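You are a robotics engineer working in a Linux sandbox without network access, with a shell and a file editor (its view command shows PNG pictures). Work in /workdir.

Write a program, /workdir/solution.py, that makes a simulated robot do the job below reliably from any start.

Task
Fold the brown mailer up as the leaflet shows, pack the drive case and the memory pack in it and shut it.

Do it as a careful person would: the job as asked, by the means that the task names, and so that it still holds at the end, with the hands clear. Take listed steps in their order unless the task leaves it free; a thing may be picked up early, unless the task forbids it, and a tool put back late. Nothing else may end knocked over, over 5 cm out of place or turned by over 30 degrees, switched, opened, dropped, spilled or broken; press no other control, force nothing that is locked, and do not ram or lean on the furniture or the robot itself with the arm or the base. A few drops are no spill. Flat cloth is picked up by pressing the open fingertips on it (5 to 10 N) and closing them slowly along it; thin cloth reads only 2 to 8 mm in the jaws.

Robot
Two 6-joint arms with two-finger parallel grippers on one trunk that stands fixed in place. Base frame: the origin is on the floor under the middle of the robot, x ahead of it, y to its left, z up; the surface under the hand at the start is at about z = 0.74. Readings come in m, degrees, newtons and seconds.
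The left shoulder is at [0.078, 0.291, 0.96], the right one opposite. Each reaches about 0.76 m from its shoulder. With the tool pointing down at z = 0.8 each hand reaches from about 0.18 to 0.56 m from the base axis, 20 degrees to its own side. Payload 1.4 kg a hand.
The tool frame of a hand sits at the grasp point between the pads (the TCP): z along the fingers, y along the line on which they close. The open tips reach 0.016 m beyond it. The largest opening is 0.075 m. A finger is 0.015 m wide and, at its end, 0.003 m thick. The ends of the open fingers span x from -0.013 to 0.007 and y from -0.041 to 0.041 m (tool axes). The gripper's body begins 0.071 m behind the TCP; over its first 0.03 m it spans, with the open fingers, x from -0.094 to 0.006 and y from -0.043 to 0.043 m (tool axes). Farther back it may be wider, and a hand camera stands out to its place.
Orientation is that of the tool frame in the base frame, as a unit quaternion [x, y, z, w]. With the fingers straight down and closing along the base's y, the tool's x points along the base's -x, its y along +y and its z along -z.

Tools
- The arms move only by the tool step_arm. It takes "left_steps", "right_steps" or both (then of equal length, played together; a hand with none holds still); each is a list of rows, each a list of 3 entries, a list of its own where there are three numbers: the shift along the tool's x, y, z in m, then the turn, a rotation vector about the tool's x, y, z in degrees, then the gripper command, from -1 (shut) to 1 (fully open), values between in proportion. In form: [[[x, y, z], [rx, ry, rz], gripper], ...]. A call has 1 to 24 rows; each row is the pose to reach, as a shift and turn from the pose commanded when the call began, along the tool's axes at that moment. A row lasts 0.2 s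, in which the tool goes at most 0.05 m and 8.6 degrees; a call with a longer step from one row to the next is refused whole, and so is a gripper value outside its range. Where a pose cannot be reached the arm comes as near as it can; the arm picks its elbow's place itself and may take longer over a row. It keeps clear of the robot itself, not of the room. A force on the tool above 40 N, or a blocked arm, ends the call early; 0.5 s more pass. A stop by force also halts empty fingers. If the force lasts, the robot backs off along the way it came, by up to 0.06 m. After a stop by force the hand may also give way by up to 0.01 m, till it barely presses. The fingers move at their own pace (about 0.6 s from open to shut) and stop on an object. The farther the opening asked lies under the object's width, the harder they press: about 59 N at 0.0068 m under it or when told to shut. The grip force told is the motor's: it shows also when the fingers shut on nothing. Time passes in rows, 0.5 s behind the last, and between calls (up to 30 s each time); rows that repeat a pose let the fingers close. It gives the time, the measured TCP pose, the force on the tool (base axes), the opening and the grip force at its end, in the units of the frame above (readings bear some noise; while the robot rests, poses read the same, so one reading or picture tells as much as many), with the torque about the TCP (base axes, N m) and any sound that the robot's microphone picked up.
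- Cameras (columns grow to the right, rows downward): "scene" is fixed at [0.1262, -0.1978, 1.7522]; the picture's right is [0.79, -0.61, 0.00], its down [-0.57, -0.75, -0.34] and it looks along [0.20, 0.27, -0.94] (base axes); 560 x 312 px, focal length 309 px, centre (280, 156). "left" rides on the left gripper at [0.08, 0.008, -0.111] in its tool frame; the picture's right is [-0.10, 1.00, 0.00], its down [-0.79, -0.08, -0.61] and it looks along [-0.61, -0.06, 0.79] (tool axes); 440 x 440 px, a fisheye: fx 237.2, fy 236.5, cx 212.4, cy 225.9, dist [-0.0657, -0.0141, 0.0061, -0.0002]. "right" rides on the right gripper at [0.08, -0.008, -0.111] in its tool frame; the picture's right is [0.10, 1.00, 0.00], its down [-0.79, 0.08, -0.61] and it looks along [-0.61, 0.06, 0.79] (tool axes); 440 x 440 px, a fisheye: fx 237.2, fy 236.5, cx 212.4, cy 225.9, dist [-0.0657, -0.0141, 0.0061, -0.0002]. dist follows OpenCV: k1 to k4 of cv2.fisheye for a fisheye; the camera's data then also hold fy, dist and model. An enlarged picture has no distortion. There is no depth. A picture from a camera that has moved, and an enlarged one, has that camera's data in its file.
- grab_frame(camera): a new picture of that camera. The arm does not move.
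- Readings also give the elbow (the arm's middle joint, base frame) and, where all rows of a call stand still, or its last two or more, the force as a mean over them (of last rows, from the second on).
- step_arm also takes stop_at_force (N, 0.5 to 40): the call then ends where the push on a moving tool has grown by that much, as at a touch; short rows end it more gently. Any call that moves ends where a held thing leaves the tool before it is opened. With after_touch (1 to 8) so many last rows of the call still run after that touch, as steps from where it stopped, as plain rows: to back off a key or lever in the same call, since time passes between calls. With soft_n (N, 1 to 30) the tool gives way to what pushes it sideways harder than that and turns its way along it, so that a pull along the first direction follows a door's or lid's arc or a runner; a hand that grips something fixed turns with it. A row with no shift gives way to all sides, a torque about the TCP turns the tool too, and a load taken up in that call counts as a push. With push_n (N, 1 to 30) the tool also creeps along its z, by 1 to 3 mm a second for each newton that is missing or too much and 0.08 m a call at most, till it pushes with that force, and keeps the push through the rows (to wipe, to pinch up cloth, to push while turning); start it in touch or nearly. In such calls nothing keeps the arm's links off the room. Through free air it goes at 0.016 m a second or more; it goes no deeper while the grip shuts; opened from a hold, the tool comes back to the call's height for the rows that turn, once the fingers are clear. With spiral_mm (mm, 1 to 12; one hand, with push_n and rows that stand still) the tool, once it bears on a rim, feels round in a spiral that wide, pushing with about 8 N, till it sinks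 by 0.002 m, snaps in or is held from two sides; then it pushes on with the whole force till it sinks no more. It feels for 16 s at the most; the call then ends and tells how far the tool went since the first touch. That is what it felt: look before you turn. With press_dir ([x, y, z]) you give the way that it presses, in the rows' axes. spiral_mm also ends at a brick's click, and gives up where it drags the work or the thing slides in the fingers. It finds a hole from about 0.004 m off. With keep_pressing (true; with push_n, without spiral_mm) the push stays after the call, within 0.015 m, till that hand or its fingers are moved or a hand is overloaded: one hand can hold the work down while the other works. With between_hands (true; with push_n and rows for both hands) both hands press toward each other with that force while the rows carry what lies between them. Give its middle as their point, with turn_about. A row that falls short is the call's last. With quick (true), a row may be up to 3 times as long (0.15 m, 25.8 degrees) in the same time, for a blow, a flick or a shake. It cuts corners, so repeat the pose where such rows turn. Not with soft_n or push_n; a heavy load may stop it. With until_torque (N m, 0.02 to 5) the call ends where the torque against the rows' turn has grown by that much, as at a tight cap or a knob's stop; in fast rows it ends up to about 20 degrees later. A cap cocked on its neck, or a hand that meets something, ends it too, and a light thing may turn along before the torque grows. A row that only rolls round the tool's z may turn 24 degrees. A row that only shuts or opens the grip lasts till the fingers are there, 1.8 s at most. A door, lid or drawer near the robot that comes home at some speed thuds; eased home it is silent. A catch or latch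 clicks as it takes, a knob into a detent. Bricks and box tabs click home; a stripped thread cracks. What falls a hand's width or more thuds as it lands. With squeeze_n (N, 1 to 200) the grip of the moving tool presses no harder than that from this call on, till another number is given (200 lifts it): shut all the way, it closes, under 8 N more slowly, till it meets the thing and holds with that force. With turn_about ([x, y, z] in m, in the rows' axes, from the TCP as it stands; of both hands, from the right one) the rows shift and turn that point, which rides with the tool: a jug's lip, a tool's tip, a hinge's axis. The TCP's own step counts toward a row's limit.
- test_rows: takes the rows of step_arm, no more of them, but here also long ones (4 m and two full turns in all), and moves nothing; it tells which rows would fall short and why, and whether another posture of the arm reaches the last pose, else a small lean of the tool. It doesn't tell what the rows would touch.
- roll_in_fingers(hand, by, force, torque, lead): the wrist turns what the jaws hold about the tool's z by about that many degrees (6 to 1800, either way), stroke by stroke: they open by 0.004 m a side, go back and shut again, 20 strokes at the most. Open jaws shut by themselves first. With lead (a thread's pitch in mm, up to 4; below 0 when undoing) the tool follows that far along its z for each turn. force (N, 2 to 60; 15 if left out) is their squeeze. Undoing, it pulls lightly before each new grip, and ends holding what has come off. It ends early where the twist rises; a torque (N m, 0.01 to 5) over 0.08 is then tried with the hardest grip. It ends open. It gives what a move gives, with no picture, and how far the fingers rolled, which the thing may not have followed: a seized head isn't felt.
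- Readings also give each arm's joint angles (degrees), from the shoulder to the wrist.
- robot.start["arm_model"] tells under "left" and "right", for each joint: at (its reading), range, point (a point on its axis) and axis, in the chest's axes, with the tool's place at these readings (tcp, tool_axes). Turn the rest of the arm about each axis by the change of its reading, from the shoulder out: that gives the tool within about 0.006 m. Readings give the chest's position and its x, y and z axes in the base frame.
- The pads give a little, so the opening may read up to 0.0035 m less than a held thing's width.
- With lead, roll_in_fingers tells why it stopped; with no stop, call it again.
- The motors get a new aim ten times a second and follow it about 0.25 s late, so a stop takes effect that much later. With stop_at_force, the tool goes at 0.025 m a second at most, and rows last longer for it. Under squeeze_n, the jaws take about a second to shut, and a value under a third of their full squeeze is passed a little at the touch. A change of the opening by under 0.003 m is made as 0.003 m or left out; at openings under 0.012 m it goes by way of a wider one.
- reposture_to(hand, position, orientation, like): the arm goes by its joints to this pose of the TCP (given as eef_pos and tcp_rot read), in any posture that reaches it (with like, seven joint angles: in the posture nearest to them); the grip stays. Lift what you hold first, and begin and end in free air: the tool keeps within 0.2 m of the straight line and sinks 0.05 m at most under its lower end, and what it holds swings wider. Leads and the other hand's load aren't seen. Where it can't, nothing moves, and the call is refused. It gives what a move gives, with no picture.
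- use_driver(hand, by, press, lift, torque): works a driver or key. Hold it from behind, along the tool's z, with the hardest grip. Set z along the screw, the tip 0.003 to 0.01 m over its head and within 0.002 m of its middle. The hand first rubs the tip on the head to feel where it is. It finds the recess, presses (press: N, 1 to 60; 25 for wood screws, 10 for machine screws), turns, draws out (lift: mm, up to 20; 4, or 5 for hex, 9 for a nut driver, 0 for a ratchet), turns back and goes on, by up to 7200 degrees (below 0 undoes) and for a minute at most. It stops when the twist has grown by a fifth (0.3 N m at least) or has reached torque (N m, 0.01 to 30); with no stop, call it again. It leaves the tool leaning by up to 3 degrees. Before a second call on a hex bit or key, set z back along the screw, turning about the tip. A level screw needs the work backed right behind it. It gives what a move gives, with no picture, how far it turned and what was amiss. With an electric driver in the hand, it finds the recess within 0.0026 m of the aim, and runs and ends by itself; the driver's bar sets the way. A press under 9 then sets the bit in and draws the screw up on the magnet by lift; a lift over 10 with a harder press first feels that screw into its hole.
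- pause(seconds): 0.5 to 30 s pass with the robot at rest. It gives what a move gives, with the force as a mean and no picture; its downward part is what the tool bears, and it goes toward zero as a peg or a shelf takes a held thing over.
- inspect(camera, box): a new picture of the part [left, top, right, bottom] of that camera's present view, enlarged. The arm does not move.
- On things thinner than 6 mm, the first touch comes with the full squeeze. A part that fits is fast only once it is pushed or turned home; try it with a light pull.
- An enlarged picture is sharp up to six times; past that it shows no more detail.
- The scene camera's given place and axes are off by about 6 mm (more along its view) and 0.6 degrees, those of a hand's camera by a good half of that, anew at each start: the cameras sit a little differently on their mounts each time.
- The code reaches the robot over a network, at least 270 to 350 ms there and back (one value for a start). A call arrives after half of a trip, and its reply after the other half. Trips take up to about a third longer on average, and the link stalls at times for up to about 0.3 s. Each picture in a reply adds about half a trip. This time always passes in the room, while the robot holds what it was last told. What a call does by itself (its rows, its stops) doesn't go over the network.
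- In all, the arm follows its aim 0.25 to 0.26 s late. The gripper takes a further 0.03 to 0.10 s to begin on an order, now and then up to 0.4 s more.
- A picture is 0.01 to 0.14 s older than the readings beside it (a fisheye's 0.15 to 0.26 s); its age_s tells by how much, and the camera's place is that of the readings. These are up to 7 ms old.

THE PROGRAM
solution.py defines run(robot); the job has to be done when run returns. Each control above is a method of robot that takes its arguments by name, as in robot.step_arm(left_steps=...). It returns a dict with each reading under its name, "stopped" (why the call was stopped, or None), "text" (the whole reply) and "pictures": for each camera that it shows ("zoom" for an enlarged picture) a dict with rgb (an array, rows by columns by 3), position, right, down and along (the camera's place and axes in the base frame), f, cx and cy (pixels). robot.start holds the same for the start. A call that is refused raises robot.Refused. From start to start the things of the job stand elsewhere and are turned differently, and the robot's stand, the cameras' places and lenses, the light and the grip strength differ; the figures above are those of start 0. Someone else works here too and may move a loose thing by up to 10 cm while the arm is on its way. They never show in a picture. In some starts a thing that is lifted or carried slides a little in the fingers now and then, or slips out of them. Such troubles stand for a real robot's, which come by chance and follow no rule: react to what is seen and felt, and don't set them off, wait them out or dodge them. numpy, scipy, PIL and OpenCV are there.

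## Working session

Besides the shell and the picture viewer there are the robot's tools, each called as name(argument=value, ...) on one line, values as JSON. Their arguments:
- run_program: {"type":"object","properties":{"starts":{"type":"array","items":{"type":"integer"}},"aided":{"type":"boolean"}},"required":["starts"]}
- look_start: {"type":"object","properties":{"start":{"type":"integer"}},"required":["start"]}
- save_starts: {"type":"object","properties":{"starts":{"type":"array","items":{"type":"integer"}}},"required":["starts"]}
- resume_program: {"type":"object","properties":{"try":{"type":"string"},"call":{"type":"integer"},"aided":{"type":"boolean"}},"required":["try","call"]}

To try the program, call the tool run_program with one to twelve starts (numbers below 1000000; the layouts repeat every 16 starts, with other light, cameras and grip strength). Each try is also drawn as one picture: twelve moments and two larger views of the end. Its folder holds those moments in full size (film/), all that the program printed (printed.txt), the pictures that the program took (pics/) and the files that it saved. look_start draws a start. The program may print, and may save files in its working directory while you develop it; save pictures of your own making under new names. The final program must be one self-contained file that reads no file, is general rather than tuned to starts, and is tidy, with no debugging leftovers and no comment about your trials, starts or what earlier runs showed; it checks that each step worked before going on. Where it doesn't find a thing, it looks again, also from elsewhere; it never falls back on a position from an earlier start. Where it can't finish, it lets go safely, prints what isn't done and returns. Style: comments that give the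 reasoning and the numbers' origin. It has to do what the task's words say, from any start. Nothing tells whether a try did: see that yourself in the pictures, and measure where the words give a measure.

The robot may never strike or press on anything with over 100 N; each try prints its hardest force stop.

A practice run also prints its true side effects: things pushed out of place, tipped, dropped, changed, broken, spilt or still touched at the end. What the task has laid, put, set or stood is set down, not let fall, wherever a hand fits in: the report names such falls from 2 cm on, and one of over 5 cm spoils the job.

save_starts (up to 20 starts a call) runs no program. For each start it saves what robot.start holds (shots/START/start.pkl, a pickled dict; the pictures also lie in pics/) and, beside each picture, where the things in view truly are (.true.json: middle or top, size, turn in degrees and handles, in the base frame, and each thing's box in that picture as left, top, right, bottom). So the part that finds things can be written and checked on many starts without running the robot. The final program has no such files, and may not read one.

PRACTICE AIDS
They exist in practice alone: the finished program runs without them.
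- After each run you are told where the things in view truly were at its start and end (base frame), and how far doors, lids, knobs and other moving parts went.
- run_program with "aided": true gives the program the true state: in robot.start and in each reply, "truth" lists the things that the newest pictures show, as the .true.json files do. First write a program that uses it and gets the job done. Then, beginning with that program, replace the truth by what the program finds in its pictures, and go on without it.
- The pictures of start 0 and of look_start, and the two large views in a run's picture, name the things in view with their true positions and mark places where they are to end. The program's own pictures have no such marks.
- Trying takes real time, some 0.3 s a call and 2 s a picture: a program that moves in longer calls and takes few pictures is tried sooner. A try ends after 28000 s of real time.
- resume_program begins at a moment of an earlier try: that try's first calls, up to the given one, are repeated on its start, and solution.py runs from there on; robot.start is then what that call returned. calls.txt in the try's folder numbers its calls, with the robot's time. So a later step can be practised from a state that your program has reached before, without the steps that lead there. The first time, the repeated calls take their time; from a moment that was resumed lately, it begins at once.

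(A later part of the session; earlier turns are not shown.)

```bash
cd /workdir && cat dev/src/10_geom.py dev/src/20_arm.py dev/src/40_mailer.py
```

```text
import cv2
import numpy as np
from scipy.ndimage import map_coordinates
from scipy.spatial.transform import Rotation

# Lengths are in mm throughout; metres appear only where the robot is spoken to.
TABLE = 740.0
X, Y, Z = np.eye(3)


class Failed(Exception):
    """A step could not be made to work."""


# ------------------------------------------------------------------ geometry

def unit(v):
    v = np.asarray(v, float)
    return v / np.linalg.norm(v, axis=-1, keepdims=True)


def cross(a, b):
    """np.cross without its overhead, which would dominate the arm's kinematics."""
    return a[..., [1, 2, 0]] * b[..., [2, 0, 1]] - a[..., [2, 0, 1]] * b[..., [1, 2, 0]]


def spin(v):
    """Rotation matrix of a rotation vector (radians)."""
    a = np.sqrt(v @ v)
    if a < 1e-12:
        return np.eye(3)
    x, y, z = v / a
    k = np.array([[0, -z, y], [z, 0, -x], [-y, x, 0]])
    return np.eye(3) + np.sin(a) * k + (1 - np.cos(a)) * k @ k


def rot(axis, deg):
    return spin(unit(axis) * np.radians(deg))


def rotvec(R):
    v = np.array([R[2, 1] - R[1, 2], R[0, 2] - R[2, 0], R[1, 0] - R[0, 1]]) / 2
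    s, c = np.sqrt(v @ v), (np.trace(R) - 1) / 2
    if c < -0.9:
        return Rotation.from_matrix(R).as_rotvec()
    return v if s < 1e-9 else v * np.arctan2(s, c) / s


def pose(p=(0, 0, 0), R=None):
    T = np.eye(4)
    T[:3, 3] = p
    if R is not None:
        T[:3, :3] = R
    return T


def twist(d):
    """Pose from a shift and a rotation vector."""
    return pose(d[:3], spin(d[3:]))


def inv(T):
    return pose(-T[:3, :3].T @ T[:3, 3], T[:3, :3].T)


def apply(T, P):
    return np.asarray(P, float) @ T[:3, :3].T + T[:3, 3]


def gap(A, B):
    """Shift and rotation vector, in the outer frame's axes, that take pose A to pose B."""
    return np.r_[B[:3, 3] - A[:3, 3], rotvec(B[:3, :3] @ A[:3, :3].T)]


def blend(A, B, f):
    d = gap(A, B) * f
    return pose(A[:3, 3] + d[:3], spin(d[3:]) @ A[:3, :3])


def apart(A, B):
    """Distance (mm) and angle (degrees) between two poses."""
    d = gap(A, B)
    return np.linalg.norm(d[:3]), np.degrees(np.linalg.norm(d[3:]))


def on_table(x, y, yaw):
    return pose((x, y, TABLE), rot(Z, yaw))


def wrap(deg, period=360):
    return (deg + period / 2) % period - period / 2


def along_edges(chains, step):
    """Evenly spaced points on polylines, with the direction of the line at each."""
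    points, ways = [], []
    for chain in chains:
        for a, b in zip(np.array(chain[:-1], float), np.array(chain[1:], float)):
            n = max(1, int(np.linalg.norm(b - a) / step))
            points += [a + (b - a) * (i + 0.5) / n for i in range(n)]
            ways += [unit(b - a)] * n
    return np.array(points), np.array(ways)


# ------------------------------------------------------------------ the arms

DEG = np.pi / 180
JOINTS = [0, 1, 3, 4, 5, 6]      # the third of the seven listed joints does not exist


class Arm:
    """One arm: the kinematics that its readings follow, and where it truly is.

    The readings come from the motors. The true hand differs from them by what `error` holds:
    the place of the arm's foot (6), the joints' zeros (6), the camera's seat on the hand (6),
    the joints' sag per N m of weight (6) and their play (6). It is fitted anew at each start.
    """
    FOOT, ZERO, SEAT, SAG, PLAY = (slice(6 * i, 6 * i + 6) for i in range(5))
    # Usual values and spreads of the errors; the seat's are those given for the hand cameras.
    USUAL = np.r_[0, 0, 0, 0, -.7 * DEG, np.zeros(13), np.array([0, .06, .05, .4, .4, 0]) * DEG,
                  np.array([.16, .05, .01, .11, .09, .08]) * DEG]
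    SPREAD = np.r_[[12] * 3, np.array([.2, .5, .2, .8, .8, .8, 2.5, 2.5, 2.5]) * DEG,
                   [3.5] * 3, [.3 * DEG] * 3, np.array([.001, .02, .03, .1, .15, .001]) * DEG,
                   [.025 * DEG] * 6]
    # A moving joint trails its command by its friction over its stiffness.
    FRICTION = np.array([.24, .76, .56, .40, .44, .44]) * DEG
    STIFFNESS = np.array([80, 80, 80, 10, 10, 10])                   # N m / rad

    def __init__(self, name, start):
        self.name, self.side = name, 1 if name == "left" else -1
        model, chest = start["arm_model"][name], np.array(start["chest position"])
        self.home = np.radians(model["at"])[JOINTS]
        self.low, self.high = np.radians(model["range"])[JOINTS].T
        self.points = (np.array(model["point"])[JOINTS] + chest) * 1000
        self.axes = unit(np.array(model["axis"])[JOINTS])
        self.tool = pose((model["tcp"] + chest) * 1000,
                         Rotation.from_matrix(np.array(model["tool_axes"]).T).as_matrix())
        self.mount = inv(self.tool) @ stated_pose(start["pictures"][name])
        self.error = self.USUAL.copy()
        self.q = self.home.copy()           # motor angles as last read
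        self.aim = self.home.copy()         # motor angles wanted at the end of the last move
        self.sent = self.home.copy()        # motor angles commanded to get there
        self.way = np.zeros(6)              # the way each joint last went
        self.goal = self.tool.copy()        # true pose wanted at the end of the last move
        self.load = np.zeros(3)             # force (N) with which the hand is meant to press
        self.grip, self.opening = 1.0, start[name + "_opening"] * 1000

    def chain(self, q):
        """Tool pose, joint points and joint axes of the ideal arm."""
        R, t, points, axes = np.eye(3), np.zeros(3), np.empty((6, 3)), np.empty((6, 3))
        for i in range(6):
            points[i], axes[i] = R @ self.points[i] + t, R @ self.axes[i]
            R = R @ spin(self.axes[i] * (q[i] - self.home[i]))
            t = points[i] - R @ self.points[i]
        return pose(t, R) @ self.tool, points, axes

    def jacobian(self, q):
        T, points, axes = self.chain(q)
        return T, np.vstack([cross(axes, T[:3, 3] - points).T, axes.T])

    def weight_torques(self, q):
        """N m on each joint from point masses (kg) for upper arm, forearm, wrist and hand."""
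        T, points, axes = self.chain(q)
        masses = (((points[1] + points[2]) / 2, 1.2, 2), ((points[2] + points[3]) / 2, 0.9, 3),
                  (points[4], 0.45, 4), (apply(T, (-40, 0, -110)), 0.9, 6))
        torque = np.zeros(6)
        for at, kg, n in masses:
            torque[:n] -= 9.81e-3 * kg * cross(axes[:n], at - points[:n])[:, 2]
        return torque

    def bend(self, q, way, error, torque=None):
        """How far the links are from the motors' angles."""
        torque = self.weight_torques(q) if torque is None else torque
        # Play is taken up behind the motion in the big joints, by the hand's weight in the wrist.
        slack = np.r_[-way[:3], np.tanh(torque[3:] / 0.05)]
        return error[self.ZERO] + error[self.SAG] * torque + error[self.PLAY] * slack

    @staticmethod
    def foot(error):
        middle = pose((400, 0, TABLE))      # turned about the work, so shifts and turns decouple
        return middle @ twist(error[Arm.FOOT]) @ inv(middle)

    def true_pose(self, q=None, way=None, error=None, torque=None):
        q, way = self.q if q is None else q, self.way if way is None else way
        error = self.error if error is None else error
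        return self.foot(error) @ self.chain(q + self.bend(q, way, error, torque))[0]

    def camera_seat(self, error=None):
        return self.mount @ twist((self.error if error is None else error)[self.SEAT])

    def ideal_angles(self, T, q, margin=0.0):
        """Angles near q that put the ideal arm at T, and by how much (about mm) it misses."""
        weight = np.array([1, 1, 1, 200, 200, 200])
        for _ in range(40):
            now, J = self.jacobian(q)
            miss, J = gap(now, T) * weight, J * weight[:, None]
            step = np.linalg.solve(J.T @ J + 20 * np.eye(6), J.T @ miss)
            new = np.clip(q + step * min(1, 0.35 / (np.abs(step).max() + 1e-12)),
                          self.low + margin, self.high - margin)
            done, q = np.abs(new - q).max() < 2e-5, new
            if done:
                break
        return q, np.linalg.norm(miss)

    def angles_for(self, T, q, way=None):
        """Motor angles near q that truly put the hand at T, and the miss."""
        way = self.way if way is None else way
        links, miss = self.ideal_angles(inv(self.foot(self.error)) @ T, q, -0.2)
        q = links - self.bend(links, way, self.error)
        inside = np.clip(q, self.low + DEG, self.high - DEG)
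        return inside, miss + 200 * np.abs(inside - q).max()

    def read(self, reply):
        """Motor angles from the rounded joint and pose readings together."""
        q = np.radians(reply[self.name + "_joint angles"])[JOINTS]
        T = pose(np.array(reply[self.name + "_eef_pos"]) * 1000,
                 Rotation.from_quat(reply[self.name + "_tcp_rot"]).as_matrix())
        now, J = self.jacobian(q)
        weight = 1 / np.array([.15, .15, .15, 6e-4, 6e-4, 6e-4])
        J = J * weight[:, None]
        self.q = q + np.linalg.solve(J.T @ J + np.eye(6) / (.03 * DEG) ** 2,
                                     J.T @ (gap(now, T) * weight))
        self.opening = reply[self.name + "_opening"] * 1000
        self.force = np.array(reply[self.name + "_ft_force"])

    def command_for(self, T, load):
        """Motor command that brings the hand to T next, pressing with `load` (N) at the tips.

        Each joint is led by its friction in the way it has to go, so that it does not trail.
        """
        q, miss = self.angles_for(T, self.aim)
        turn = q - self.aim
        way = np.where(np.abs(turn) > 0.04 * DEG, np.sign(turn), self.way)
        q = q + self.error[self.PLAY] * np.r_[(way - self.way)[:3], 0, 0, 0]
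        self.aim, self.way, self.goal, self.load = q, way, T, np.asarray(load, float)
        return q + 0.85 * self.FRICTION * way + self.give(q, self.load), miss

    def tip(self):
        return apply(self.true_pose(), (0, 0, TIP))

    def tip_error(self):
        return self.tip() - apply(self.goal, (0, 0, TIP))

    def give(self, q, load):
        """Turn of the soft joints under a force at the fingertips."""
        T, points, axes = self.chain(q)
        lever = cross(axes, apply(T, (0, 0, TIP)) - points) / 1000
        return lever @ load / self.STIFFNESS


# ------------------------------------------------------------------ the mailer

# The mailer's frame lies under the middle of its floor: x toward the lid, y to the left, z up.
# Sizes were measured on rectified pictures of the flat blank.
THICK = 2.8


def mirrored(half):
    return half + [(x, -y) for x, y in reversed(half)]


def make_panels():
    """name: (parent, a point of the crease, the crease's axis, outline in the flat blank)."""
    ear = [(57.3, 90), (57.3, 135.8), (61.2, 139.8), (97, 139.8), (111.2, 114.8), (112.7, 90)]
    panels = {
        "floor": (None, None, None, mirrored([(-54, 93), (54, 93)])),
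        "front": ("floor", (-54, 0), Y, mirrored(
            [(-104, 1), (-105.5, 5.5), (-109.5, 9.5), (-115, 11), (-115, 90.2), (-54, 90.2)])),
        "back": ("floor", (54, 0), -Y, mirrored([(54, 90.2), (115.2, 90.2)])),
        "lid": ("back", (115.2, 0), -Y, mirrored([(115.2, 82.3), (219.5, 82.3)])),
        "flap": ("lid", (219.5, 0), -Y, mirrored(
            [(219.5, 77.3), (252, 77.3), (260, 75.7), (267.6, 70.5), (272, 63.3), (273.7, 55.5)])),
    }
    for s in (1, -1):
        for name, parent, y, outline in (
                ("front ear", "front", 90, [(-x, y) for x, y in reversed(ear)]),
                ("back ear", "back", 90, ear),
                ("outer", "floor", 93, [(-55.4, 93), (-55.4, 154.4), (55.4, 154.4), (55.4, 93)]),
                ("top", ("outer", s), 154.2, [(-51.3, 154.2), (-51, 161), (51, 161), (51.3, 154.2)]),
                ("inner", ("top", s), 161, [(-51, 161), (-48.2, 219.8), (48.2, 219.8), (51, 161)]),
                ("wing", "lid", 82, [(118, 82), (119, 90.5), (123, 99.6), (128.4, 107.4),
                                     (136.9, 116.1), (148.6, 125.4), (162, 133.7), (194.3, 133.7),
                                     (212.7, 82)])):
            panels[name, s] = (parent, (0, s * y), s * X, [(x, s * y) for x, y in outline[::s]])
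    return panels


PANELS = make_panels()


class Mailer:
    """Where the mailer lies and how far each crease is folded (degrees; 90 in the shut box)."""

    def __init__(self, place):
        self.place = np.array(place, float)         # x, y, and the turn about z in degrees
        self.fold = {name: 0.0 for name in PANELS if name != "floor"}

    @property
    def frame(self):
        return on_table(*self.place)

    def hand(self, side, at, heading, lean=0.0, toward=0.0, point=(0, 0, TIP)):
        """As hand(), in the mailer's frame and with the tool's `point` at `at`.

        The figures are those for the left side; on the right (side -1) all is mirrored.
        """
        T = hand(np.multiply(at, (1, side, 1)), side * heading, lean, side * toward)
        return self.frame @ T @ pose(TIP * Z - np.multiply(point, (1, side, 1)))

    def panel_poses(self, changes=None, frame=None):
        """For each panel, the pose that takes points of the flat blank to where they are now."""
        fold = {**self.fold, **(changes or {})}
        poses = {"floor": self.frame if frame is None else frame}
        for name, (parent, at, axis, _) in PANELS.items():
            if parent:
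                R, at = spin(axis * fold[name] * DEG), np.r_[at, THICK / 2]
                poses[name] = poses[parent] @ pose(at - R @ at, R)
        return poses


def rim_samples(step=4.0):
    """Points on the flat blank's rim, the way the rim runs there, and its outward normal."""
    solids = [np.float32(p[3]) for p in PANELS.values()]
    points, ways = along_edges([p[3] + p[3][:1] for p in PANELS.values()], step)
    out = np.c_[-ways[:, 1], ways[:, 0]]
    free = [all(cv2.pointPolygonTest(s, tuple(p + n * d), False) < 0 for s in solids for d in (1, 4))
            for p, n in zip(points, out)]
    return tuple(np.c_[a[free], np.zeros(sum(free))] for a in (points, ways, out))


RIM = rim_samples()
POSE_STEPS = np.r_[[1e-2] * 3, [1e-4] * 3]


def rim_targets(view, camera, reach):
    """Rim points of the flat blank, seen from `camera` in its frame, and the edges found."""
    P, way, out = RIM
    turned_away = ((camera[:3, 3] - P) * out).sum(1) < 0    # then the upper corner is the outline
    P = P + np.outer(turned_away * THICK, Z)
    uv, n = view.across(P, way, out, camera)
    shift, found = card_edges(view, uv, n, reach)
    return P[found], n[found], ((uv * n).sum(1) + shift)[found]


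def camera_from_blank(view, camera, reaches=(24, 16, 10, 6, 4, 3, 3)):
    """The camera's pose in the flat blank's frame, its information matrix, and the fit's count."""
    info, count = np.zeros((6, 6)), 0
    for reach in reaches:
        P, n, target = rim_targets(view, camera, reach)
        if len(P) < 30:
            return camera, info, 0
        x, info, r = solve_robust(
            lambda x: (view.project(P, camera @ twist(x)) * n).sum(1) - target, np.zeros(6),
            POSE_STEPS, (np.zeros(6), np.r_[[8] * 3, [4 * DEG] * 3]), max(0.5, reach / 6), 3)
        camera, count = camera @ twist(x), int((np.abs(r) < 0.7).sum())
    return camera, info, count


def finger_outline():
    """Points on the outline of the open fingers, as the hand's own camera sees it (tool frame)."""
    lines = (((6.1, 2.45, 13), (6.1, 6.35, -9), 6, Y), ((6.1, 8.65, -16), (6.1, 20.8, -45), 6, Y),
             ((-13.1, 0, 9), (-35.9, 0, -25), 10, -Y), ((6.1, 0.8, 15.5), (6.1, 1.2, 15.5), 3, Z))
    rows = [(p * (1, s, 1), unit(np.subtract(b, a)) * (1, s, 1), out * (1, s, 1))
            for s in (1, -1) for a, b, n, out in lines for p in np.linspace(a, b, n) + 38.1 * Y]
    return tuple(np.array(column) for column in zip(*rows))


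def seat_from_fingers(arm, views):
    """The camera's seat error from pictures of the wide open fingers, with its information."""
    P, way, out = finger_outline()
    x, prior = np.zeros(6), (np.zeros(6), Arm.SPREAD[Arm.SEAT])
    for reach in (12, 6, 3, 2, 2):
        uv, n = views[0].across(P, way, out, arm.mount @ twist(x))
        shifts = np.ma.array([np.ma.array(shift, mask=~found) for shift, found in
                              (finger_edges(view, uv, n, reach) for view in views)])
        shift = np.ma.median(shifts, 0)
        ok, target = ~np.ma.getmaskarray(shift), (uv * n).sum(1) + shift.filled(0)
        x, info, _ = solve_robust(
            lambda x: ((views[0].project(P, arm.mount @ twist(x)) * n).sum(1) - target)[ok],
            x, POSE_STEPS, prior, max(0.4, reach / 6))
    return x, info


def whitener(info, floor):
    """Matrix that scales a 6-vector by its uncertainty: that of `info`, plus `floor`."""
    cover = np.linalg.inv(info + np.diag(1e-4 / floor ** 2)) + np.diag(floor ** 2)
    return np.linalg.cholesky(np.linalg.inv(cover)).T


def fit_arms(arms, sights, seats, place, place_spread):
    """Fit both arms' errors and the blank's place to sights of the flat blank.

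    A sight is (arm, motor angles, ways, camera pose in the blank's frame, information).
    """
    size = len(Arm.USUAL)
    floor = np.r_[[.3] * 3, [.06 * DEG] * 3]        # what the model of the arm leaves unexplained
    rows = [(arm, q, way, arm.weight_torques(q), inv(camera), whitener(info, floor))
            for arm, q, way, camera, info in sights]

    def residual(x):
        errors = {arm: x[3 + i * size:3 + (i + 1) * size] for i, arm in enumerate(arms)}
        to_blank, r = inv(on_table(*x[:3])), []
        for arm, q, way, torque, from_seen, white in rows:
            e = errors[arm]
            D = from_seen @ to_blank @ arm.true_pose(q, way, e, torque) @ arm.camera_seat(e)
            r.append(white @ gap(np.eye(4), D))
        for arm, (seat, info) in seats.items():
            r.append(whitener(info, floor / 3) @ (errors[arm][Arm.SEAT] - seat))
        return np.concatenate(r) / 3        # so that the robust fit lets go from 3 sigma on

    spread = np.r_[place_spread, np.tile(Arm.SPREAD, len(arms))]
    prior = np.r_[place, np.tile(Arm.USUAL, len(arms))], 3 * spread
    x = np.concatenate([place] + [arm.error for arm in arms])
    for scale in (30, 4, 1):
        x, _, r = solve_robust(lambda x: residual(x) / scale, x, spread / 100,
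                               (prior[0], prior[1] * scale), 1, 1 if scale > 1 else 2)
    for i, arm in enumerate(arms):
        arm.error = x[3 + i * size:3 + (i + 1) * size]
    return x[:3], 3 * r


def place_flat(views, place, reaches=(14, 8, 4, 3)):
    """The flat blank's place from calibrated views, and how many rim points bear it out."""
    place = np.array(place, float)
    for reach in reaches:
        seen = [(v, *rim_targets(v, inv(on_table(*place)) @ v.camera, reach)) for v in views]
        place, _, r = solve_robust(
            lambda x: np.concatenate([(v.project(apply(on_table(*x), P)) * n).sum(1) - target
                                      for v, P, n, target in seen]),
            place, np.full(3, 1e-2), (place, np.array([20, 20, 10.])), max(0.7, reach / 5), 3)
    return place, int((np.abs(r) < 1.5).sum())
```

```bash
cd /workdir && cat dev/src/30_view.py dev/src/50_rig.py dev/src/60_calib.py dev/src/70_fold.py
```

```text
# ------------------------------------------------------------------ pictures

TIP = 16.0      # the fingertips end this far beyond the tool's origin


def stated_pose(picture):
    axes = np.array([picture["right"], picture["down"], picture["along"]], float).T
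    return pose(np.array(picture["position"]) * 1000, Rotation.from_matrix(axes).as_matrix())


class View:
    """A picture with its lens and the best known pose of its camera."""

    def __init__(self, picture, camera=None):
        self.lens, self.rgb = picture, np.asarray(picture["rgb"])
        self.camera = stated_pose(picture) if camera is None else camera
        smooth = cv2.GaussianBlur(self.rgb.astype(np.float32), (0, 0), 0.6)
        self.light = smooth.sum(2)
        self.red = smooth[..., 0] - smooth[..., 1]      # above zero on card, below on the mat

    def project(self, P, camera=None):
        lens = self.lens
        x, y, z = apply(inv(self.camera if camera is None else camera), np.atleast_2d(P)).T
        if "dist" in lens:
            r, k = np.hypot(x, y), lens["dist"]
            a = np.arctan2(r, z)
            a2 = a * a
            s = a * (1 + a2 * (k[0] + a2 * (k[1] + a2 * (k[2] + a2 * k[3])))) / (r + 1e-9)
        else:
            s = 1 / np.maximum(z, 1e-3)
        return np.c_[lens["cx"] + lens["f"] * x * s, lens["cy"] + lens.get("fy", lens["f"]) * y * s]

    @staticmethod
    def sample(image, uv):
        """Values at picture coordinates, in which a pixel's middle is at 0.5."""
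        return map_coordinates(image, [uv[..., 1] - .5, uv[..., 0] - .5], order=1, cval=0)

    def across(self, P, way, out, camera=None):
        """Where edge points appear, and the normal of the edge there on the side of `out`."""
        uv = self.project(P, camera)
        t = self.project(P + way, camera) - uv
        n = unit(np.c_[t[:, 1], -t[:, 0]] + 1e-9)
        return uv, n * np.sign(((self.project(P + out, camera) - uv) * n).sum(1))[:, None]


def strongest_step(profile, allowed, offsets, least):
    """Place of the steepest allowed fall in each profile, sampled every half pixel."""
    fall = profile[:, 4:-8] - profile[:, 8:-4]
    offsets = offsets[6:-6]
    score = np.where(allowed, fall, 0) * (1 - 0.3 * (offsets / offsets[-1]) ** 2)
    rows, k = np.arange(len(fall)), score.argmax(1)
    found = (score[rows, k] > least) & (k > 0) & (k < len(offsets) - 1)
    k = np.clip(k, 1, len(offsets) - 2)
    a, b, c = fall[rows, k - 1], fall[rows, k], fall[rows, k + 1]
    return offsets[k] + 0.5 * np.clip((a - c) / np.minimum(2 * (a - 2 * b + c), -1e-6), -1, 1), found


def card_edges(view, uv, n, reach):
    """How far along n from uv brown card gives way to green mat, and where it does at all."""
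    offsets = np.arange(-reach - 3, reach + 3.01, 0.5)
    at = uv[:, None] + offsets[None, :, None] * n[:, None]
    red = view.sample(view.red, at)
    hue = red / (view.sample(view.light, at) + 60)
    return strongest_step(red, (hue[:, :-12] > 0.02) & (hue[:, 12:] < -0.025), offsets, 10)


def finger_edges(view, uv, n, reach):
    """The same for a dark finger against anything lighter."""
    offsets = np.arange(-reach - 3, reach + 3.01, 0.5)
    light = view.sample(view.light, uv[:, None] + offsets[None, :, None] * n[:, None])
    return strongest_step(-light, light[:, :-12] < 0.75 * light[:, 12:], offsets, 25)


def solve_robust(residual, x, steps, pull, scale, rounds=4):
    """Gauss-Newton that lets residuals far over `scale` go.

    `pull` is the prior as (mean, spread). Returns the solution, its information matrix and
    the residuals.
    """
    mean, spread = pull
    for _ in range(rounds):
        r = residual(x)
        J = np.array([(residual(x + d) - r) / d.sum() for d in np.diag(steps)]).T
        weighted = J / (scale ** 2 + r ** 2)[:, None]
        info = weighted.T @ J
        x = x - np.linalg.solve(info + np.diag(spread ** -2.0),
                                weighted.T @ r + (x - mean) / spread ** 2)
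    return x, info, residual(x)


# ------------------------------------------------------------------ moving

DOWN = np.diag([-1.0, 1.0, -1.0])       # fingers straight down, camera toward the robot
NO_LOAD = np.zeros(3)


def stroke(A, B, speed, turn=6.0):
    """Poses on the straight way from A to B, `speed` mm or `turn` degrees from row to row."""
    mm, deg = apart(A, B)
    n = max(1, int(np.ceil(max(mm / speed, deg / turn))))
    return [blend(A, B, (i + 1) / n) for i in range(n)]


class Rig:
    """Both arms, moved by true poses, and the cameras."""

    def __init__(self, robot):
        self.robot = robot
        self.left, self.right = self.arms = [Arm(n, robot.start) for n in ("left", "right")]
        self.reply = robot.start

    def send(self, commands, **options):
        """Play motor commands, {arm: [(angles, grip), ...]}, as rows; the shorter list waits."""
        length = max(len(c) for c in commands.values())
        rows = {arm: [(arm.chain(q)[0], q, grip) for q, grip in c + c[-1:] * (length - len(c))]
                for arm, c in commands.items()}
        fine = {arm: [] for arm in rows}
        last = {arm: arm.chain(arm.sent)[0] for arm in rows}
        for i in range(length):         # split what exceeds the limit of 50 mm and 8.6 degrees
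            n = max(len(stroke(last[arm], r[i][0], 48, 8.3)) for arm, r in rows.items())
            for arm, r in rows.items():
                fine[arm] += [(blend(last[arm], r[i][0], (k + 1) / n), *r[i][1:]) for k in range(n)]
                last[arm] = r[i][0]
        for first in range(0, len(fine[arm]), 24):
            steps = {}
            for arm, r in fine.items():
                origin, part = inv(arm.chain(arm.sent)[0]), r[first:first + 24]
                steps[arm.name + "_steps"] = [
                    [(D[:3, 3] / 1000).tolist(), np.degrees(rotvec(D[:3, :3])).tolist(), float(grip)]
                    for D, grip in ((origin @ T, grip) for T, _, grip in part)]
                arm.sent = arm.ideal_angles(part[-1][0], part[-1][1], -0.2)[0]
            self.take(self.robot.step_arm(**steps, **options))
            extra = [l for l in self.reply["text"].splitlines() if not l.startswith(("t:", "left_", "right_", "chest", "left joints", "right joints", "truth"))]
            if extra:
                print("TEXT", extra)
            if self.reply["stopped"] or "out of reach" in self.reply["text"]:
                print("stopped:", self.reply["stopped"])
                for arm in fine:        # a stop leaves the measured pose as the commanded one
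                    arm.sent, arm.aim, arm.goal = arm.q.copy(), arm.q.copy(), arm.true_pose()
                return False
        return True

    def take(self, reply):
        self.reply = reply
        for arm in self.arms:
            arm.read(reply)

    def move(self, paths, **options):
        """Take each arm through its waypoints: poses, or (pose, load) or (pose, load, grip)."""
        commands = {}
        for arm, path in paths.items():
            commands[arm] = []
            for point in path:
                T, load, arm.grip = (*point, arm.grip)[:3] if isinstance(point, tuple) \
                    else (point, NO_LOAD, arm.grip)
                q, miss = arm.command_for(T, load)
                if miss > 3:
                    print("out of reach", arm.name, round(miss), T[:3, 3].round(), np.degrees(q).round())
                commands[arm].append((np.clip(q, arm.low, arm.high), arm.grip))
        return self.send(commands, **options)

    def settle(self, *arms, within=0.8):
        """In free air: nudge the joints that stuck short of their aim."""
        for _ in range(3):
            commands = {}
            for arm in arms:
                if np.linalg.norm(arm.tip_error()) > within:
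                    short = arm.aim - arm.q
                    way = np.where(np.abs(short) > 0.05 * DEG, np.sign(short), 0)
                    q = np.where(way == 0, arm.sent, np.where(
                        way == arm.way, arm.sent + short, arm.aim + 0.8 * arm.FRICTION * way))
                    arm.way = np.where(way == 0, arm.way, way)
                    arm.aim = arm.angles_for(arm.goal, arm.aim)[0]
                    commands[arm] = [(q, arm.grip)]
            if not commands:
                return
            self.send(commands)

    def swing(self, arm, T, speed=35):
        """Poses from the arm's present goal to T: the tips go straight, the joints turn evenly."""
        goal = arm.angles_for(T, arm.aim)[0]
        ends = [apply(P, TIP * Z) for P in (arm.goal, T)]

        def at(f):
            R = arm.true_pose(arm.aim + (goal - arm.aim) * f)[:3, :3]
            return pose(ends[0] + (ends[1] - ends[0]) * f - TIP * R[:, 2], R)

        way = [at(f) for f in np.linspace(0, 1, 9)]
        n = max(1, int(np.ceil(8 * max(max(mm / speed, deg / 7.5)
                                       for mm, deg in map(apart, way, way[1:])))))
        return [at((i + 1) / n) for i in range(n - 1)] + [T]

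    def look(self, arm):
        """A picture from a hand's camera, with the calibrated pose of that camera."""
        self.seen = self.robot.grab_frame(camera=arm.name)
        view = View(self.seen["pictures"][arm.name])
        view.q = arm.ideal_angles(view.camera @ inv(arm.mount), arm.q, -0.2)[0]
        view.way = np.tanh((arm.sent - view.q) / 0.002)
        view.camera = arm.true_pose(view.q, view.way) @ arm.camera_seat()
        return view


# ------------------------------------------------------------------ calibration

def hand(tip, heading, lean=0.0, toward=0.0):
    """Tool pose with the fingertips at `tip`.

    The camera looks toward `heading` (degrees about z); the fingers point down, and by `lean`
    degrees toward the direction `toward`.
    """
    R = rot(rot(Z, toward) @ -Y, lean) @ rot(Z, heading) @ DOWN
    return pose(np.asarray(tip, float) - TIP * R[:, 2], R)


def park(rig, *arms):
    rig.move({arm: rig.swing(arm, hand((280, 430 * arm.side, 960), 0)) for arm in arms})


def calibrate(rig, place):
    """Picture the flat blank from several postures of each arm and fit the arms' errors."""
    sights, seats = [], {}
    middle = apply(on_table(*place), (60, 0, 0))
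    park(rig, *rig.arms)
    for arm in rig.arms:
        s, views = arm.side, []
        # (x, y from the blank's middle, height, heading, lean, toward), as for the left arm
        for dx, dy, z, heading, lean, toward in (
                (-90, 120, 130, -50, 0, 0), (-120, 20, 70, -10, 25, 0), (-60, 150, 60, -110, 35, -90),
                (20, 100, 90, -150, 10, -120), (-20, 30, 70, -70, 20, -30), (-130, -40, 70, 30, 30, -40),
                (-80, 80, 100, 10, 20, -100)):
            T = hand(middle + (dx, s * dy, z), s * heading, lean, s * toward)
            if arm.angles_for(T, arm.aim)[1] > 1:
                print("skip", arm.name, dx, dy)
                continue
            rig.move({arm: rig.swing(arm, T) + [T]})
            view = rig.look(arm)
            guess = inv(on_table(*place)) @ view.camera
            tries = [(0, 0)] if views else [(0, 0), (4, 0), (-4, 0), (0, 4), (0, -4)]
            camera, info, count = max(
                (camera_from_blank(view, guess @ twist(np.array([0, 0, 0, a, b, 0]) * DEG))
                 for a, b in tries), key=lambda fit: fit[2])
            print(arm.name, count, gap(guess, camera)[:3])
            if count > 100:
                views.append(view)
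                sights.append((arm, view.q, view.way, camera, info))
                if len(views) == 1:
                    place = fit_arms(rig.arms, sights, seats, place, np.array([8, 8, 1.]))[0]
        seats[arm] = seat_from_fingers(arm, views)
        park(rig, arm)
    place, r = fit_arms(rig.arms, sights, seats, place, np.array([8, 8, 1.]))
    print("calibration", place, r.reshape(-1, 6).std(0))
    for arm in rig.arms:
        arm.goal = arm.true_pose(arm.aim)
    return place




# ------------------------------------------------------------------ ways of handling the card

OPEN, SHUT = 1.0, -1.0
PAD = np.array([0, 38.1, TIP])      # the end of a pad of the open hand


def shifted(T, d):
    return pose(d) @ T


def come_down(rig, arm, T, force, grip, above=30):
    """Bring the fingertips down to T from above and press there."""
    arm.grip, over = grip, shifted(T, above * Z)
    rig.move({arm: rig.swing(arm, over) + [over] + stroke(over, T, 7) 
              + [(T, -f * force * Z) for f in (0.4, 0.8, 1)]})


def rise(rig, arm, by=40):
    rig.move({arm: [arm.goal] + stroke(arm.goal, shifted(arm.goal, by * Z), 20)})


def drag(rig, box, goal, spots):
    """Slide the blank to the place `goal` under a fingertip of each hand, set on `spots`."""
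    move = np.r_[goal[:2] - box.place[:2], wrap(goal[2] - box.place[2])]
    n = int(max(np.linalg.norm(move[:2]) / 8, abs(move[2]) / 2.5)) + 1
    overs, paths = {}, {}
    for arm, spot in spots.items():
        tips = [apply(on_table(*(box.place + move * i / n)), np.r_[spot, THICK]) for i in range(n + 1)]
        poses = [hand(tip, -20 * arm.side, 20, -45 * arm.side) for tip in tips]
        over, arm.grip = shifted(poses[0], 30 * Z), SHUT
        overs[arm] = rig.swing(arm, over)
        paths[arm] = stroke(over, poses[0], 7) + [(poses[0], -6 * Z)] * 2
        paths[arm] += [(T, 3 * unit(b - a + 1e-9) - 6 * Z) for T, a, b in zip(poses[1:], tips, tips[1:])]
        paths[arm] += [paths[arm][-1], (poses[-1], -3 * Z), poses[-1]] + stroke(poses[-1], shifted(poses[-1], 40 * Z), 20)
    rig.move(overs)
    rig.move(paths)
    box.place = np.array(goal, float)
```

```bash
cd /workdir && cat dev/src/75_job.py dev/e17.py dev/e19.py dev/devutil.py
```

```text
def polar(r, deg):
    return r * np.cos(deg * DEG), r * np.sin(deg * DEG)


def steps(first, last, most):
    """Even steps of at most `most` from after `first` up to `last`."""
    return np.linspace(first, last, max(1, int(np.ceil(abs(last - first) / most))) + 1)[1:]


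class Job:
    RIDGE = 160.0       # where a side's inner wall bends away from the outer one

    def __init__(self, rig, box):
        self.rig, self.box = rig, box
        self.arm = {1: rig.left, -1: rig.right}

    def way(self, side, v):
        """A direction given in the mailer's frame for the left side, in the base frame."""
        return self.box.frame[:3, :3] @ np.multiply(v, (1, side, 1))

    def hold_floor(self, side, spot, heading, lean, toward, force):
        come_down(self.rig, self.arm[side], self.box.hand(side, (*spot, THICK), heading, lean, toward),
                  force, SHUT)

    def open_side(self, side, push=7.0, top=90):
        """Bend a flat side's inner wall up by the friction of one pad on its edge."""
        rig, arm, out = self.rig, self.arm[side], self.way(side, Y)

        def at(deg, extra=0.0):
            v, z = polar(59.8 + extra, deg)
            return self.box.hand(side, (0, self.RIDGE + v, z), 0, 5, -90, PAD)

        def load(deg, radial, lift):
            return self.way(side, rot(X, deg) @ (0, -radial, lift))

        come_down(rig, arm, at(0, 7), 2.5, OPEN)
        path = [(T, -2.5 * Z) for T in stroke(arm.goal, at(0), 3)]
        path += [(at(0), load(0, f, -2.5)) for f in steps(0, push, 1.5)]
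        path += [(at(a), load(a, push, min(2, 0.5 + a / 15))) for a in steps(0, top, 5)]
        rig.move({arm: path})
        note(rig,self.box,arm,'top',PAD*(1,side,1))
        # Go back with the card as it springs, so that the pad does not slip off under load.
        back = top - 45
        path = [(at(a), load(a, push, 0)) for a in steps(top, back, 9)]
        path += [(at(back), load(back, f, 0)) for f in steps(push, 0, 2.5)]
        rig.move({arm: path + [at(back, e) for e in (8, 20, 35)]})

    def pinch_side(self, side, depth=32, lean=42):
        """Take a side's bent-up inner wall by its faces."""
        rig, arm, box = self.rig, self.arm[side], self.box
        bent = box.fold["top", side] + box.fold["inner", side]
        v, z = polar(62 - depth, max(bent, 90 - lean))
        T = box.hand(side, (0, self.RIDGE + v, z + 1), 0, lean, -90)
        before = shifted(T, self.way(side, (0, *polar(depth + 15, bent))) + (polar(62 - depth, bent)[1] - z) * Z)
        arm.grip = grip_for(26)
        rig.move({arm: rig.swing(arm, before) + stroke(before, T, 10) + [(T, NO_LOAD, SHUT)] * 5})

    def tipped(self, corner, sideways, forward):
        """The motion that tips the lying mailer up about a corner: left side and lid go up."""
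        M = self.box.frame
        R = rot(-Y, forward) @ rot(X, sideways)
        return M @ pose(corner - R @ corner, R) @ inv(M)

    def let_go(self, side, by=45):
        arm = self.arm[side]
        arm.grip = grip_for(24)
        self.rig.move({arm: [arm.goal] * 3 + stroke(arm.goal, arm.goal @ pose(-by * Z), 15)})

    def lid_finger(self, deg, r, hinge=54):
        """The right hand's shut fingers behind the lid, which stands at `deg` to the table."""
        u, z = polar(r, deg)
        du, dz = polar(7, deg - 90)
        toward, lean = np.interp(deg, (0, 100), (-75, -98)), np.interp(deg, (60, 110), (78, 60))
        return self.box.hand(-1, (hinge + u + du, 47, z + dz), toward + 90, lean, toward)

    def dwell(self, seconds=6):
        self.rig.take(self.rig.robot.pause(seconds=seconds))

    def get_under_lid(self):
        rig, box, left, right = self.rig, self.box, self.rig.left, self.rig.right
        flat = left.goal
        high = self.tipped(np.array([-48, -220, 0]), 9.5, 15) @ flat
        rested = self.tipped(np.array([-115, 0, 0]), 0, 10) @ flat
        under = self.lid_finger(11, 289, -54)
        beside = shifted(under, self.way(-1, (0, 50, 0)))
        right.grip = SHUT
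        rig.move({left: stroke(flat, high, 12), right: rig.swing(right, shifted(beside, self.way(-1, (0, 30, 50))))})
        peek(rig,box,'tilted') if 0 else print(tstr(rig.robot.grab_frame(camera='scene')))
        rig.move({right: stroke(right.goal, beside, 20) + stroke(beside, under, 12)})
        rig.move({left: stroke(high, rested, 8)})
        note(rig,box,right,'rested')
        self.let_go(1)
        rise(rig, left, 50)

    def crease_front(self, top=80):
        rig, box, left, right = self.rig, self.box, self.rig.left, self.rig.right
        self.hold_floor(1, (-80, 45), -88, 28, -55, 16)
        note(rig,box,left,'hold')
        def at(a):
            return self.lid_finger(a, 289, -54)
        rig.move({right: [at(a) for a in steps(10, top, 4)]})
        self.dwell(4)
        note(rig,box,right,top)
        rig.move({right: [at(a) for a in steps(top, 12, 6)]})
        note(rig,box,right,'down')
        # The wall springs up under the finger, which goes with it and then off its edge.
        T = left.goal
        path = [(T, -f * Z) for f in (11, 7, 4)]
        for a in steps(0, 45, 7):
            u, z = polar(26, a)
            path.append((shifted(T, self.way(1, (26 - u, 0, z))), -3 * (1 - a / 45) * Z))
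        rig.move({left: path + stroke(path[-1][0], shifted(path[-1][0], self.way(1, (10, 0, 50))), 15)})

    def crease_back(self, top=65):
        rig, box, left, right = self.rig, self.box, self.rig.left, self.rig.right
        self.hold_floor(1, (-10, 0), -90, 25, -80, 16)
        note(rig,box,left,'hold')
        rig.move({right: [self.lid_finger(a, 181) for a in steps(19, top, 4)]})
        self.dwell(3)
        note(rig,box,right,top)
        rig.move({right: [self.lid_finger(a, 181) for a in steps(top, top - 42, 6)]})
        rig.move({right: stroke(right.goal, shifted(right.goal, self.way(-1, (15, 75, 0))), 15)})

    def front_finger(self, deg, r=47):
        """The left hand's shut fingers against the outside of the front wall."""
        u, z = polar(r, deg)
        du, dz = polar(3, deg - 90)
        return self.box.hand(1, (-54 - u - du, 55, z + dz), -90, 35, np.interp(deg, (50, 110), (-50, -85)))

    def overfold_front(self, top, force):
        rig, box, left = self.rig, self.box, self.rig.left
        now = box.fold["front"]
        start = max(now - 24, 14)
        before = shifted(self.front_finger(start), self.way(1, (-22, 5, 0)))
        left.grip = SHUT
        over = shifted(before, (TABLE + 80 - before[2, 3]) * Z)
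        rig.move({left: rig.swing(left, over) + stroke(over, before, 15) + stroke(before, self.front_finger(start), 8)})
        def push(a, f):
            return self.front_finger(a), self.way(1, rot(Y, a) @ (0, 0, f))
        rig.move({left: [push(a, min(4.5, (a - now + 12) / 10)) for a in steps(start, top, 7)]
                  + [push(top, f) for f in steps(4.5, force, 2)]})
        self.dwell()
        note(rig,box,left,top)
        rig.move({left: [push(top, f) for f in steps(force, 3, 3)] + [push(a, 0) for a in steps(top, 62, 10)]})

    def back_finger(self, deg):
        return self.lid_finger(deg, np.interp(deg, (90, 135), (181, 70)))

    def overfold_back(self, top, force):
        rig, box, right = self.rig, self.box, self.rig.right
        now = box.fold["back"]
        first = self.back_finger(now - 9)
        beside = shifted(first, self.way(-1, (0, 70, 0)))
        rig.move({right: rig.swing(right, beside) + stroke(beside, first, 15)})
        def push(a, f):
            return self.back_finger(a), self.way(1, rot(-Y, min(a * 1.1, 160)) @ (0, 0, f))
        for aa in (steps(now - 9, 90, 5), steps(90, 120, 3), steps(120, top, 3)):
            rig.move({right: [push(a, np.interp(a, (now, 90, 135), (0, 1.3, 3.3))) for a in aa]})
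            note(rig,box,right,aa[-1])
        rig.move({right: [push(top, f) for f in steps(3.3, force, 1.5)]})
        self.dwell()
        note(rig,box,right,top)
        rig.move({right: [push(top, f) for f in steps(force, 1, 3)] + [push(a, 0) for a in steps(top, 72, 5)]})
        rig.move({right: stroke(right.goal, shifted(right.goal, self.way(-1, (10, 110, 0))), 20)})

    def hold_inside(self, side, force=14):
        """Press on the floor between the standing walls."""
        arm = self.arm[side]
        come_down(self.rig, arm, self.box.hand(side, (8, 38, THICK), -90, 27, -72), force, SHUT, 80)

    def ear_finger(self, wall, side, deg, clear=0.0):
        """Shut fingers against the outside of an ear that is folded by `deg`."""
        ear, end = (wall + " ear", side), -1 if wall == "front" else 1
        at = apply(self.box.panel_poses({ear: deg}, np.eye(4))[ear], (end * 89, side * 123, -3 - clear))
        if wall == "front":
            return self.box.hand(side, at * (1, side, 1), -90, 42, -85)
        toward = np.interp(deg, (0, 130), (-93, -45))
        return self.box.hand(side, at * (1, side, 1), toward + 90, 55, toward)

    def fold_ear(self, wall, side, top=135):
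        rig, arm = self.rig, self.arm[side]
        now = self.box.fold[wall + " ear", side]
        first = self.ear_finger(wall, side, now, 10)
        before = shifted(first, self.way(side, (0, 40, 30)))
        arm.grip = SHUT
        rig.move({arm: rig.swing(arm, before) + stroke(before, first, 15)})
        def push(deg):
            T, ahead = (self.ear_finger(wall, side, deg, c) for c in (0, -1))
            return T, 1.6 * (ahead - T)[:3, 3]
        for aa in (steps(now, 45, 9), steps(45, 90, 9), steps(90, top, 9)):
            rig.move({arm: [push(a) for a in aa]})
            note(rig,self.box,arm,aa[-1])
        self.dwell(5)
        path = [self.ear_finger(wall, side, a) for a in steps(top, 75, 12)]
        rig.move({arm: path + stroke(path[-1], shifted(path[-1], self.way(side, (0, 65, 35))), 20)})

    def side_hand(self, side, v, z, opening, lean):
        """Fingers across a side wall, the tip of the inner one at (v, z)."""
        back = np.interp(lean, (20, 45), (24, 0))
        T = self.box.hand(side, (-12, v, z), 0, lean, -90, (0, -opening / 2, TIP))
        tip, R = apply(T, (0, -side * opening / 2, TIP)), rot(self.way(1, -Y), back)
        return pose(tip - R @ tip, R) @ T

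    def roll_path(self):
        path = [(207, 7, 0, 45), (200, 14, 0, 45)]
        for a in steps(8, 106, 7):
            v, z = polar(np.interp(a, (8, 106), (108, 105)), a)
            path.append((93 + v + 2, 1.4 + z, 0, np.interp(a, (40, 106), (45, 22))))
        for a in steps(128, 180, 7):
            v, z = polar(np.interp(a, (128, 180), (48, 42)), a)
            path.append((93 + v, 64 + z, np.interp(a, (135, 175), (0, 66)), np.interp(a, (128, 170), (22, 0))))
        path += [(52, 56, 62, 0), (54, 48, 52, 0), (56, 40, 42, 0), (59, 32, 37, 0), (63, 25, 32, 0), (68, 20, 27, 0)]
        return path


def grip_for(opening):
    return opening / 37.5 - 1
def run(robot):
    rig,d=load_state(robot,STATE); L,R=rig.arms; box=boxed(d); J=Job(rig,box)
    from_truth(box,rig.reply)
    J.hold_floor(-1,(0,15),-20,20,-80,20)
    from_truth(box,rig.reply)
    J.open_side(1); peek(rig,box,'opened')
    J.pinch_side(1)
    rise(rig,R,60)
    J.get_under_lid(); peek(rig,box,'under')
    J.crease_front(); peek(rig,box,'front creased')
    J.crease_back(); peek(rig,box,'back creased')
    rise(rig,L,70); rig.move({L:rig.swing(L,box.hand(1,(-90,140,100),-80,30,-70))})
    rise(rig,R,60)
    J.hold_floor(-1,(10,10),-30,30,-90,22); note(rig,box,R,'hold'); from_truth(box,rig.reply)
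    J.overfold_front(138,7); rise(rig,L,70); peek(rig,box,'front')
    rise(rig,R,80); rig.move({R:rig.swing(R,box.hand(-1,(60,190,130),0,50,-90))})
    J.hold_floor(1,(0,145),0,32,-73,20); note(rig,box,L,'hold'); peek(rig,box,'held')
    J.overfold_back(138,6); peek(rig,box,'back')
    rise(rig,L,70); peek(rig,box,'free')
    save_state(rig,'s',box=box.__dict__)
def run(robot):
    rig,d=load_state(robot,STATE); L,R=rig.arms; box=boxed(d); J=Job(rig,box)
    rig.move({R:rig.swing(R,box.hand(-1,(0,170,150),-60,30,-90))})
    J.hold_inside(-1); note(rig,box,R,'hold')
    J.fold_ear('back',1); peek(rig,box,'back ear')
    J.fold_ear('front',1); peek(rig,box,'front ear')
    save_state(rig,'s',box=box.__dict__)
# ---- development helpers
import pickle, base64
np.set_printoptions(precision=1,suppress=True,linewidth=200)
def tname(k):
    if isinstance(k,tuple): return 'brown mailer '+('left ' if k[1]>0 else 'right ')+{'outer':'outer wall','top':'wall top','inner':'inner wall','wing':'lid wing'}.get(k[0],k[0])
    return 'brown mailer '+{'front':'front wall','back':'back wall','flap':'tuck flap'}.get(k,k)
def short(k): return (k[0].replace('front ear','fe').replace('back ear','be')+('L' if k[1]>0 else 'R')) if isinstance(k,tuple) else k
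def truth_of(r): return {t['name']:t for t in r.get('truth',[])}
def tstr(r,all=False):
    T=truth_of(r); m=T.get('brown mailer')
    s=f"[{m['centre'][0]*1000:.0f} {m['centre'][1]*1000:.0f} {m['centre'][2]*1000:.0f} y{m['yaw']+90:.0f} t{m['tilt']}] " if m else ''
    return s+' '.join(f"{short(k)}={T[tname(k)]['now']:.0f}" for k in PANELS if tname(k) in T and (all or abs(T[tname(k)]['now'])>0.9))
def true_place(r):
    T=truth_of(r); m=T['brown mailer']; return np.array([m['centre'][0]*1000,m['centre'][1]*1000,m['yaw']+90.])
def save_state(rig,name,**kw):
    pickle.dump(dict(arms=[a.__dict__ for a in rig.arms],**kw),open(name+'.pkl','wb'))
def load_state(robot,blob):
    d=pickle.loads(base64.b64decode(blob)); rig=Rig.__new__(Rig); rig.robot=robot; rig.reply=robot.start; rig.arms=[]
    for x in d['arms']:
        a=Arm.__new__(Arm); a.__dict__.update(x); rig.arms.append(a)
    rig.left,rig.right=rig.arms
    return rig,d
def true_frame(r):
    T=truth_of(r); m=T.get('brown mailer')
    if not m: return None
    A=[(0,0)];B=[m['centre'][:2]]
    for k,p in (('front',(-54,0)),('back',(54,0)),(('outer',1),(0,93)),(('outer',-1),(0,-93))):
        if tname(k) in T: A.append(p);B.append(T[tname(k)]['pivot'][:2])
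    A=np.array(A,float);B=np.array(B)*1000; a=A-A.mean(0);b=B-B.mean(0); y0=(m['yaw']+90)*DEG
    yaw=np.degrees(np.arctan2((a[:,0]*b[:,1]-a[:,1]*b[:,0]).sum()+8000*np.sin(y0),(a*b).sum()+8000*np.cos(y0)))
    return on_table(*(B.mean(0)-rot(Z,yaw)[:2,:2]@A.mean(0)),yaw)
def from_truth(box,r):
    F=true_frame(r)
    if F is not None:
        if not hasattr(box,'G'): box.G=box.frame@inv(F)
        F=box.G@F; box.place=np.r_[F[:2,3],np.degrees(np.arctan2(F[1,0],F[0,0]))]
    T=truth_of(r)
    for k in box.fold:
        if tname(k) in T: box.fold[k]=T[tname(k)]['now']
def peek(rig,box,label='',cam='scene'):
    r=rig.robot.grab_frame(camera=cam); from_truth(box,r); print(label,box.place,tstr(r))
def note(rig,box,arm,label,pt=(0,0,TIP)):
    print('  ',label,apply(inv(box.frame),apply(arm.true_pose(),pt)),box.frame[:3,:3].T@arm.force,tstr(rig.reply))
def boxed(d):
    b=Mailer.__new__(Mailer); b.__dict__.update(d['box']); return b
```

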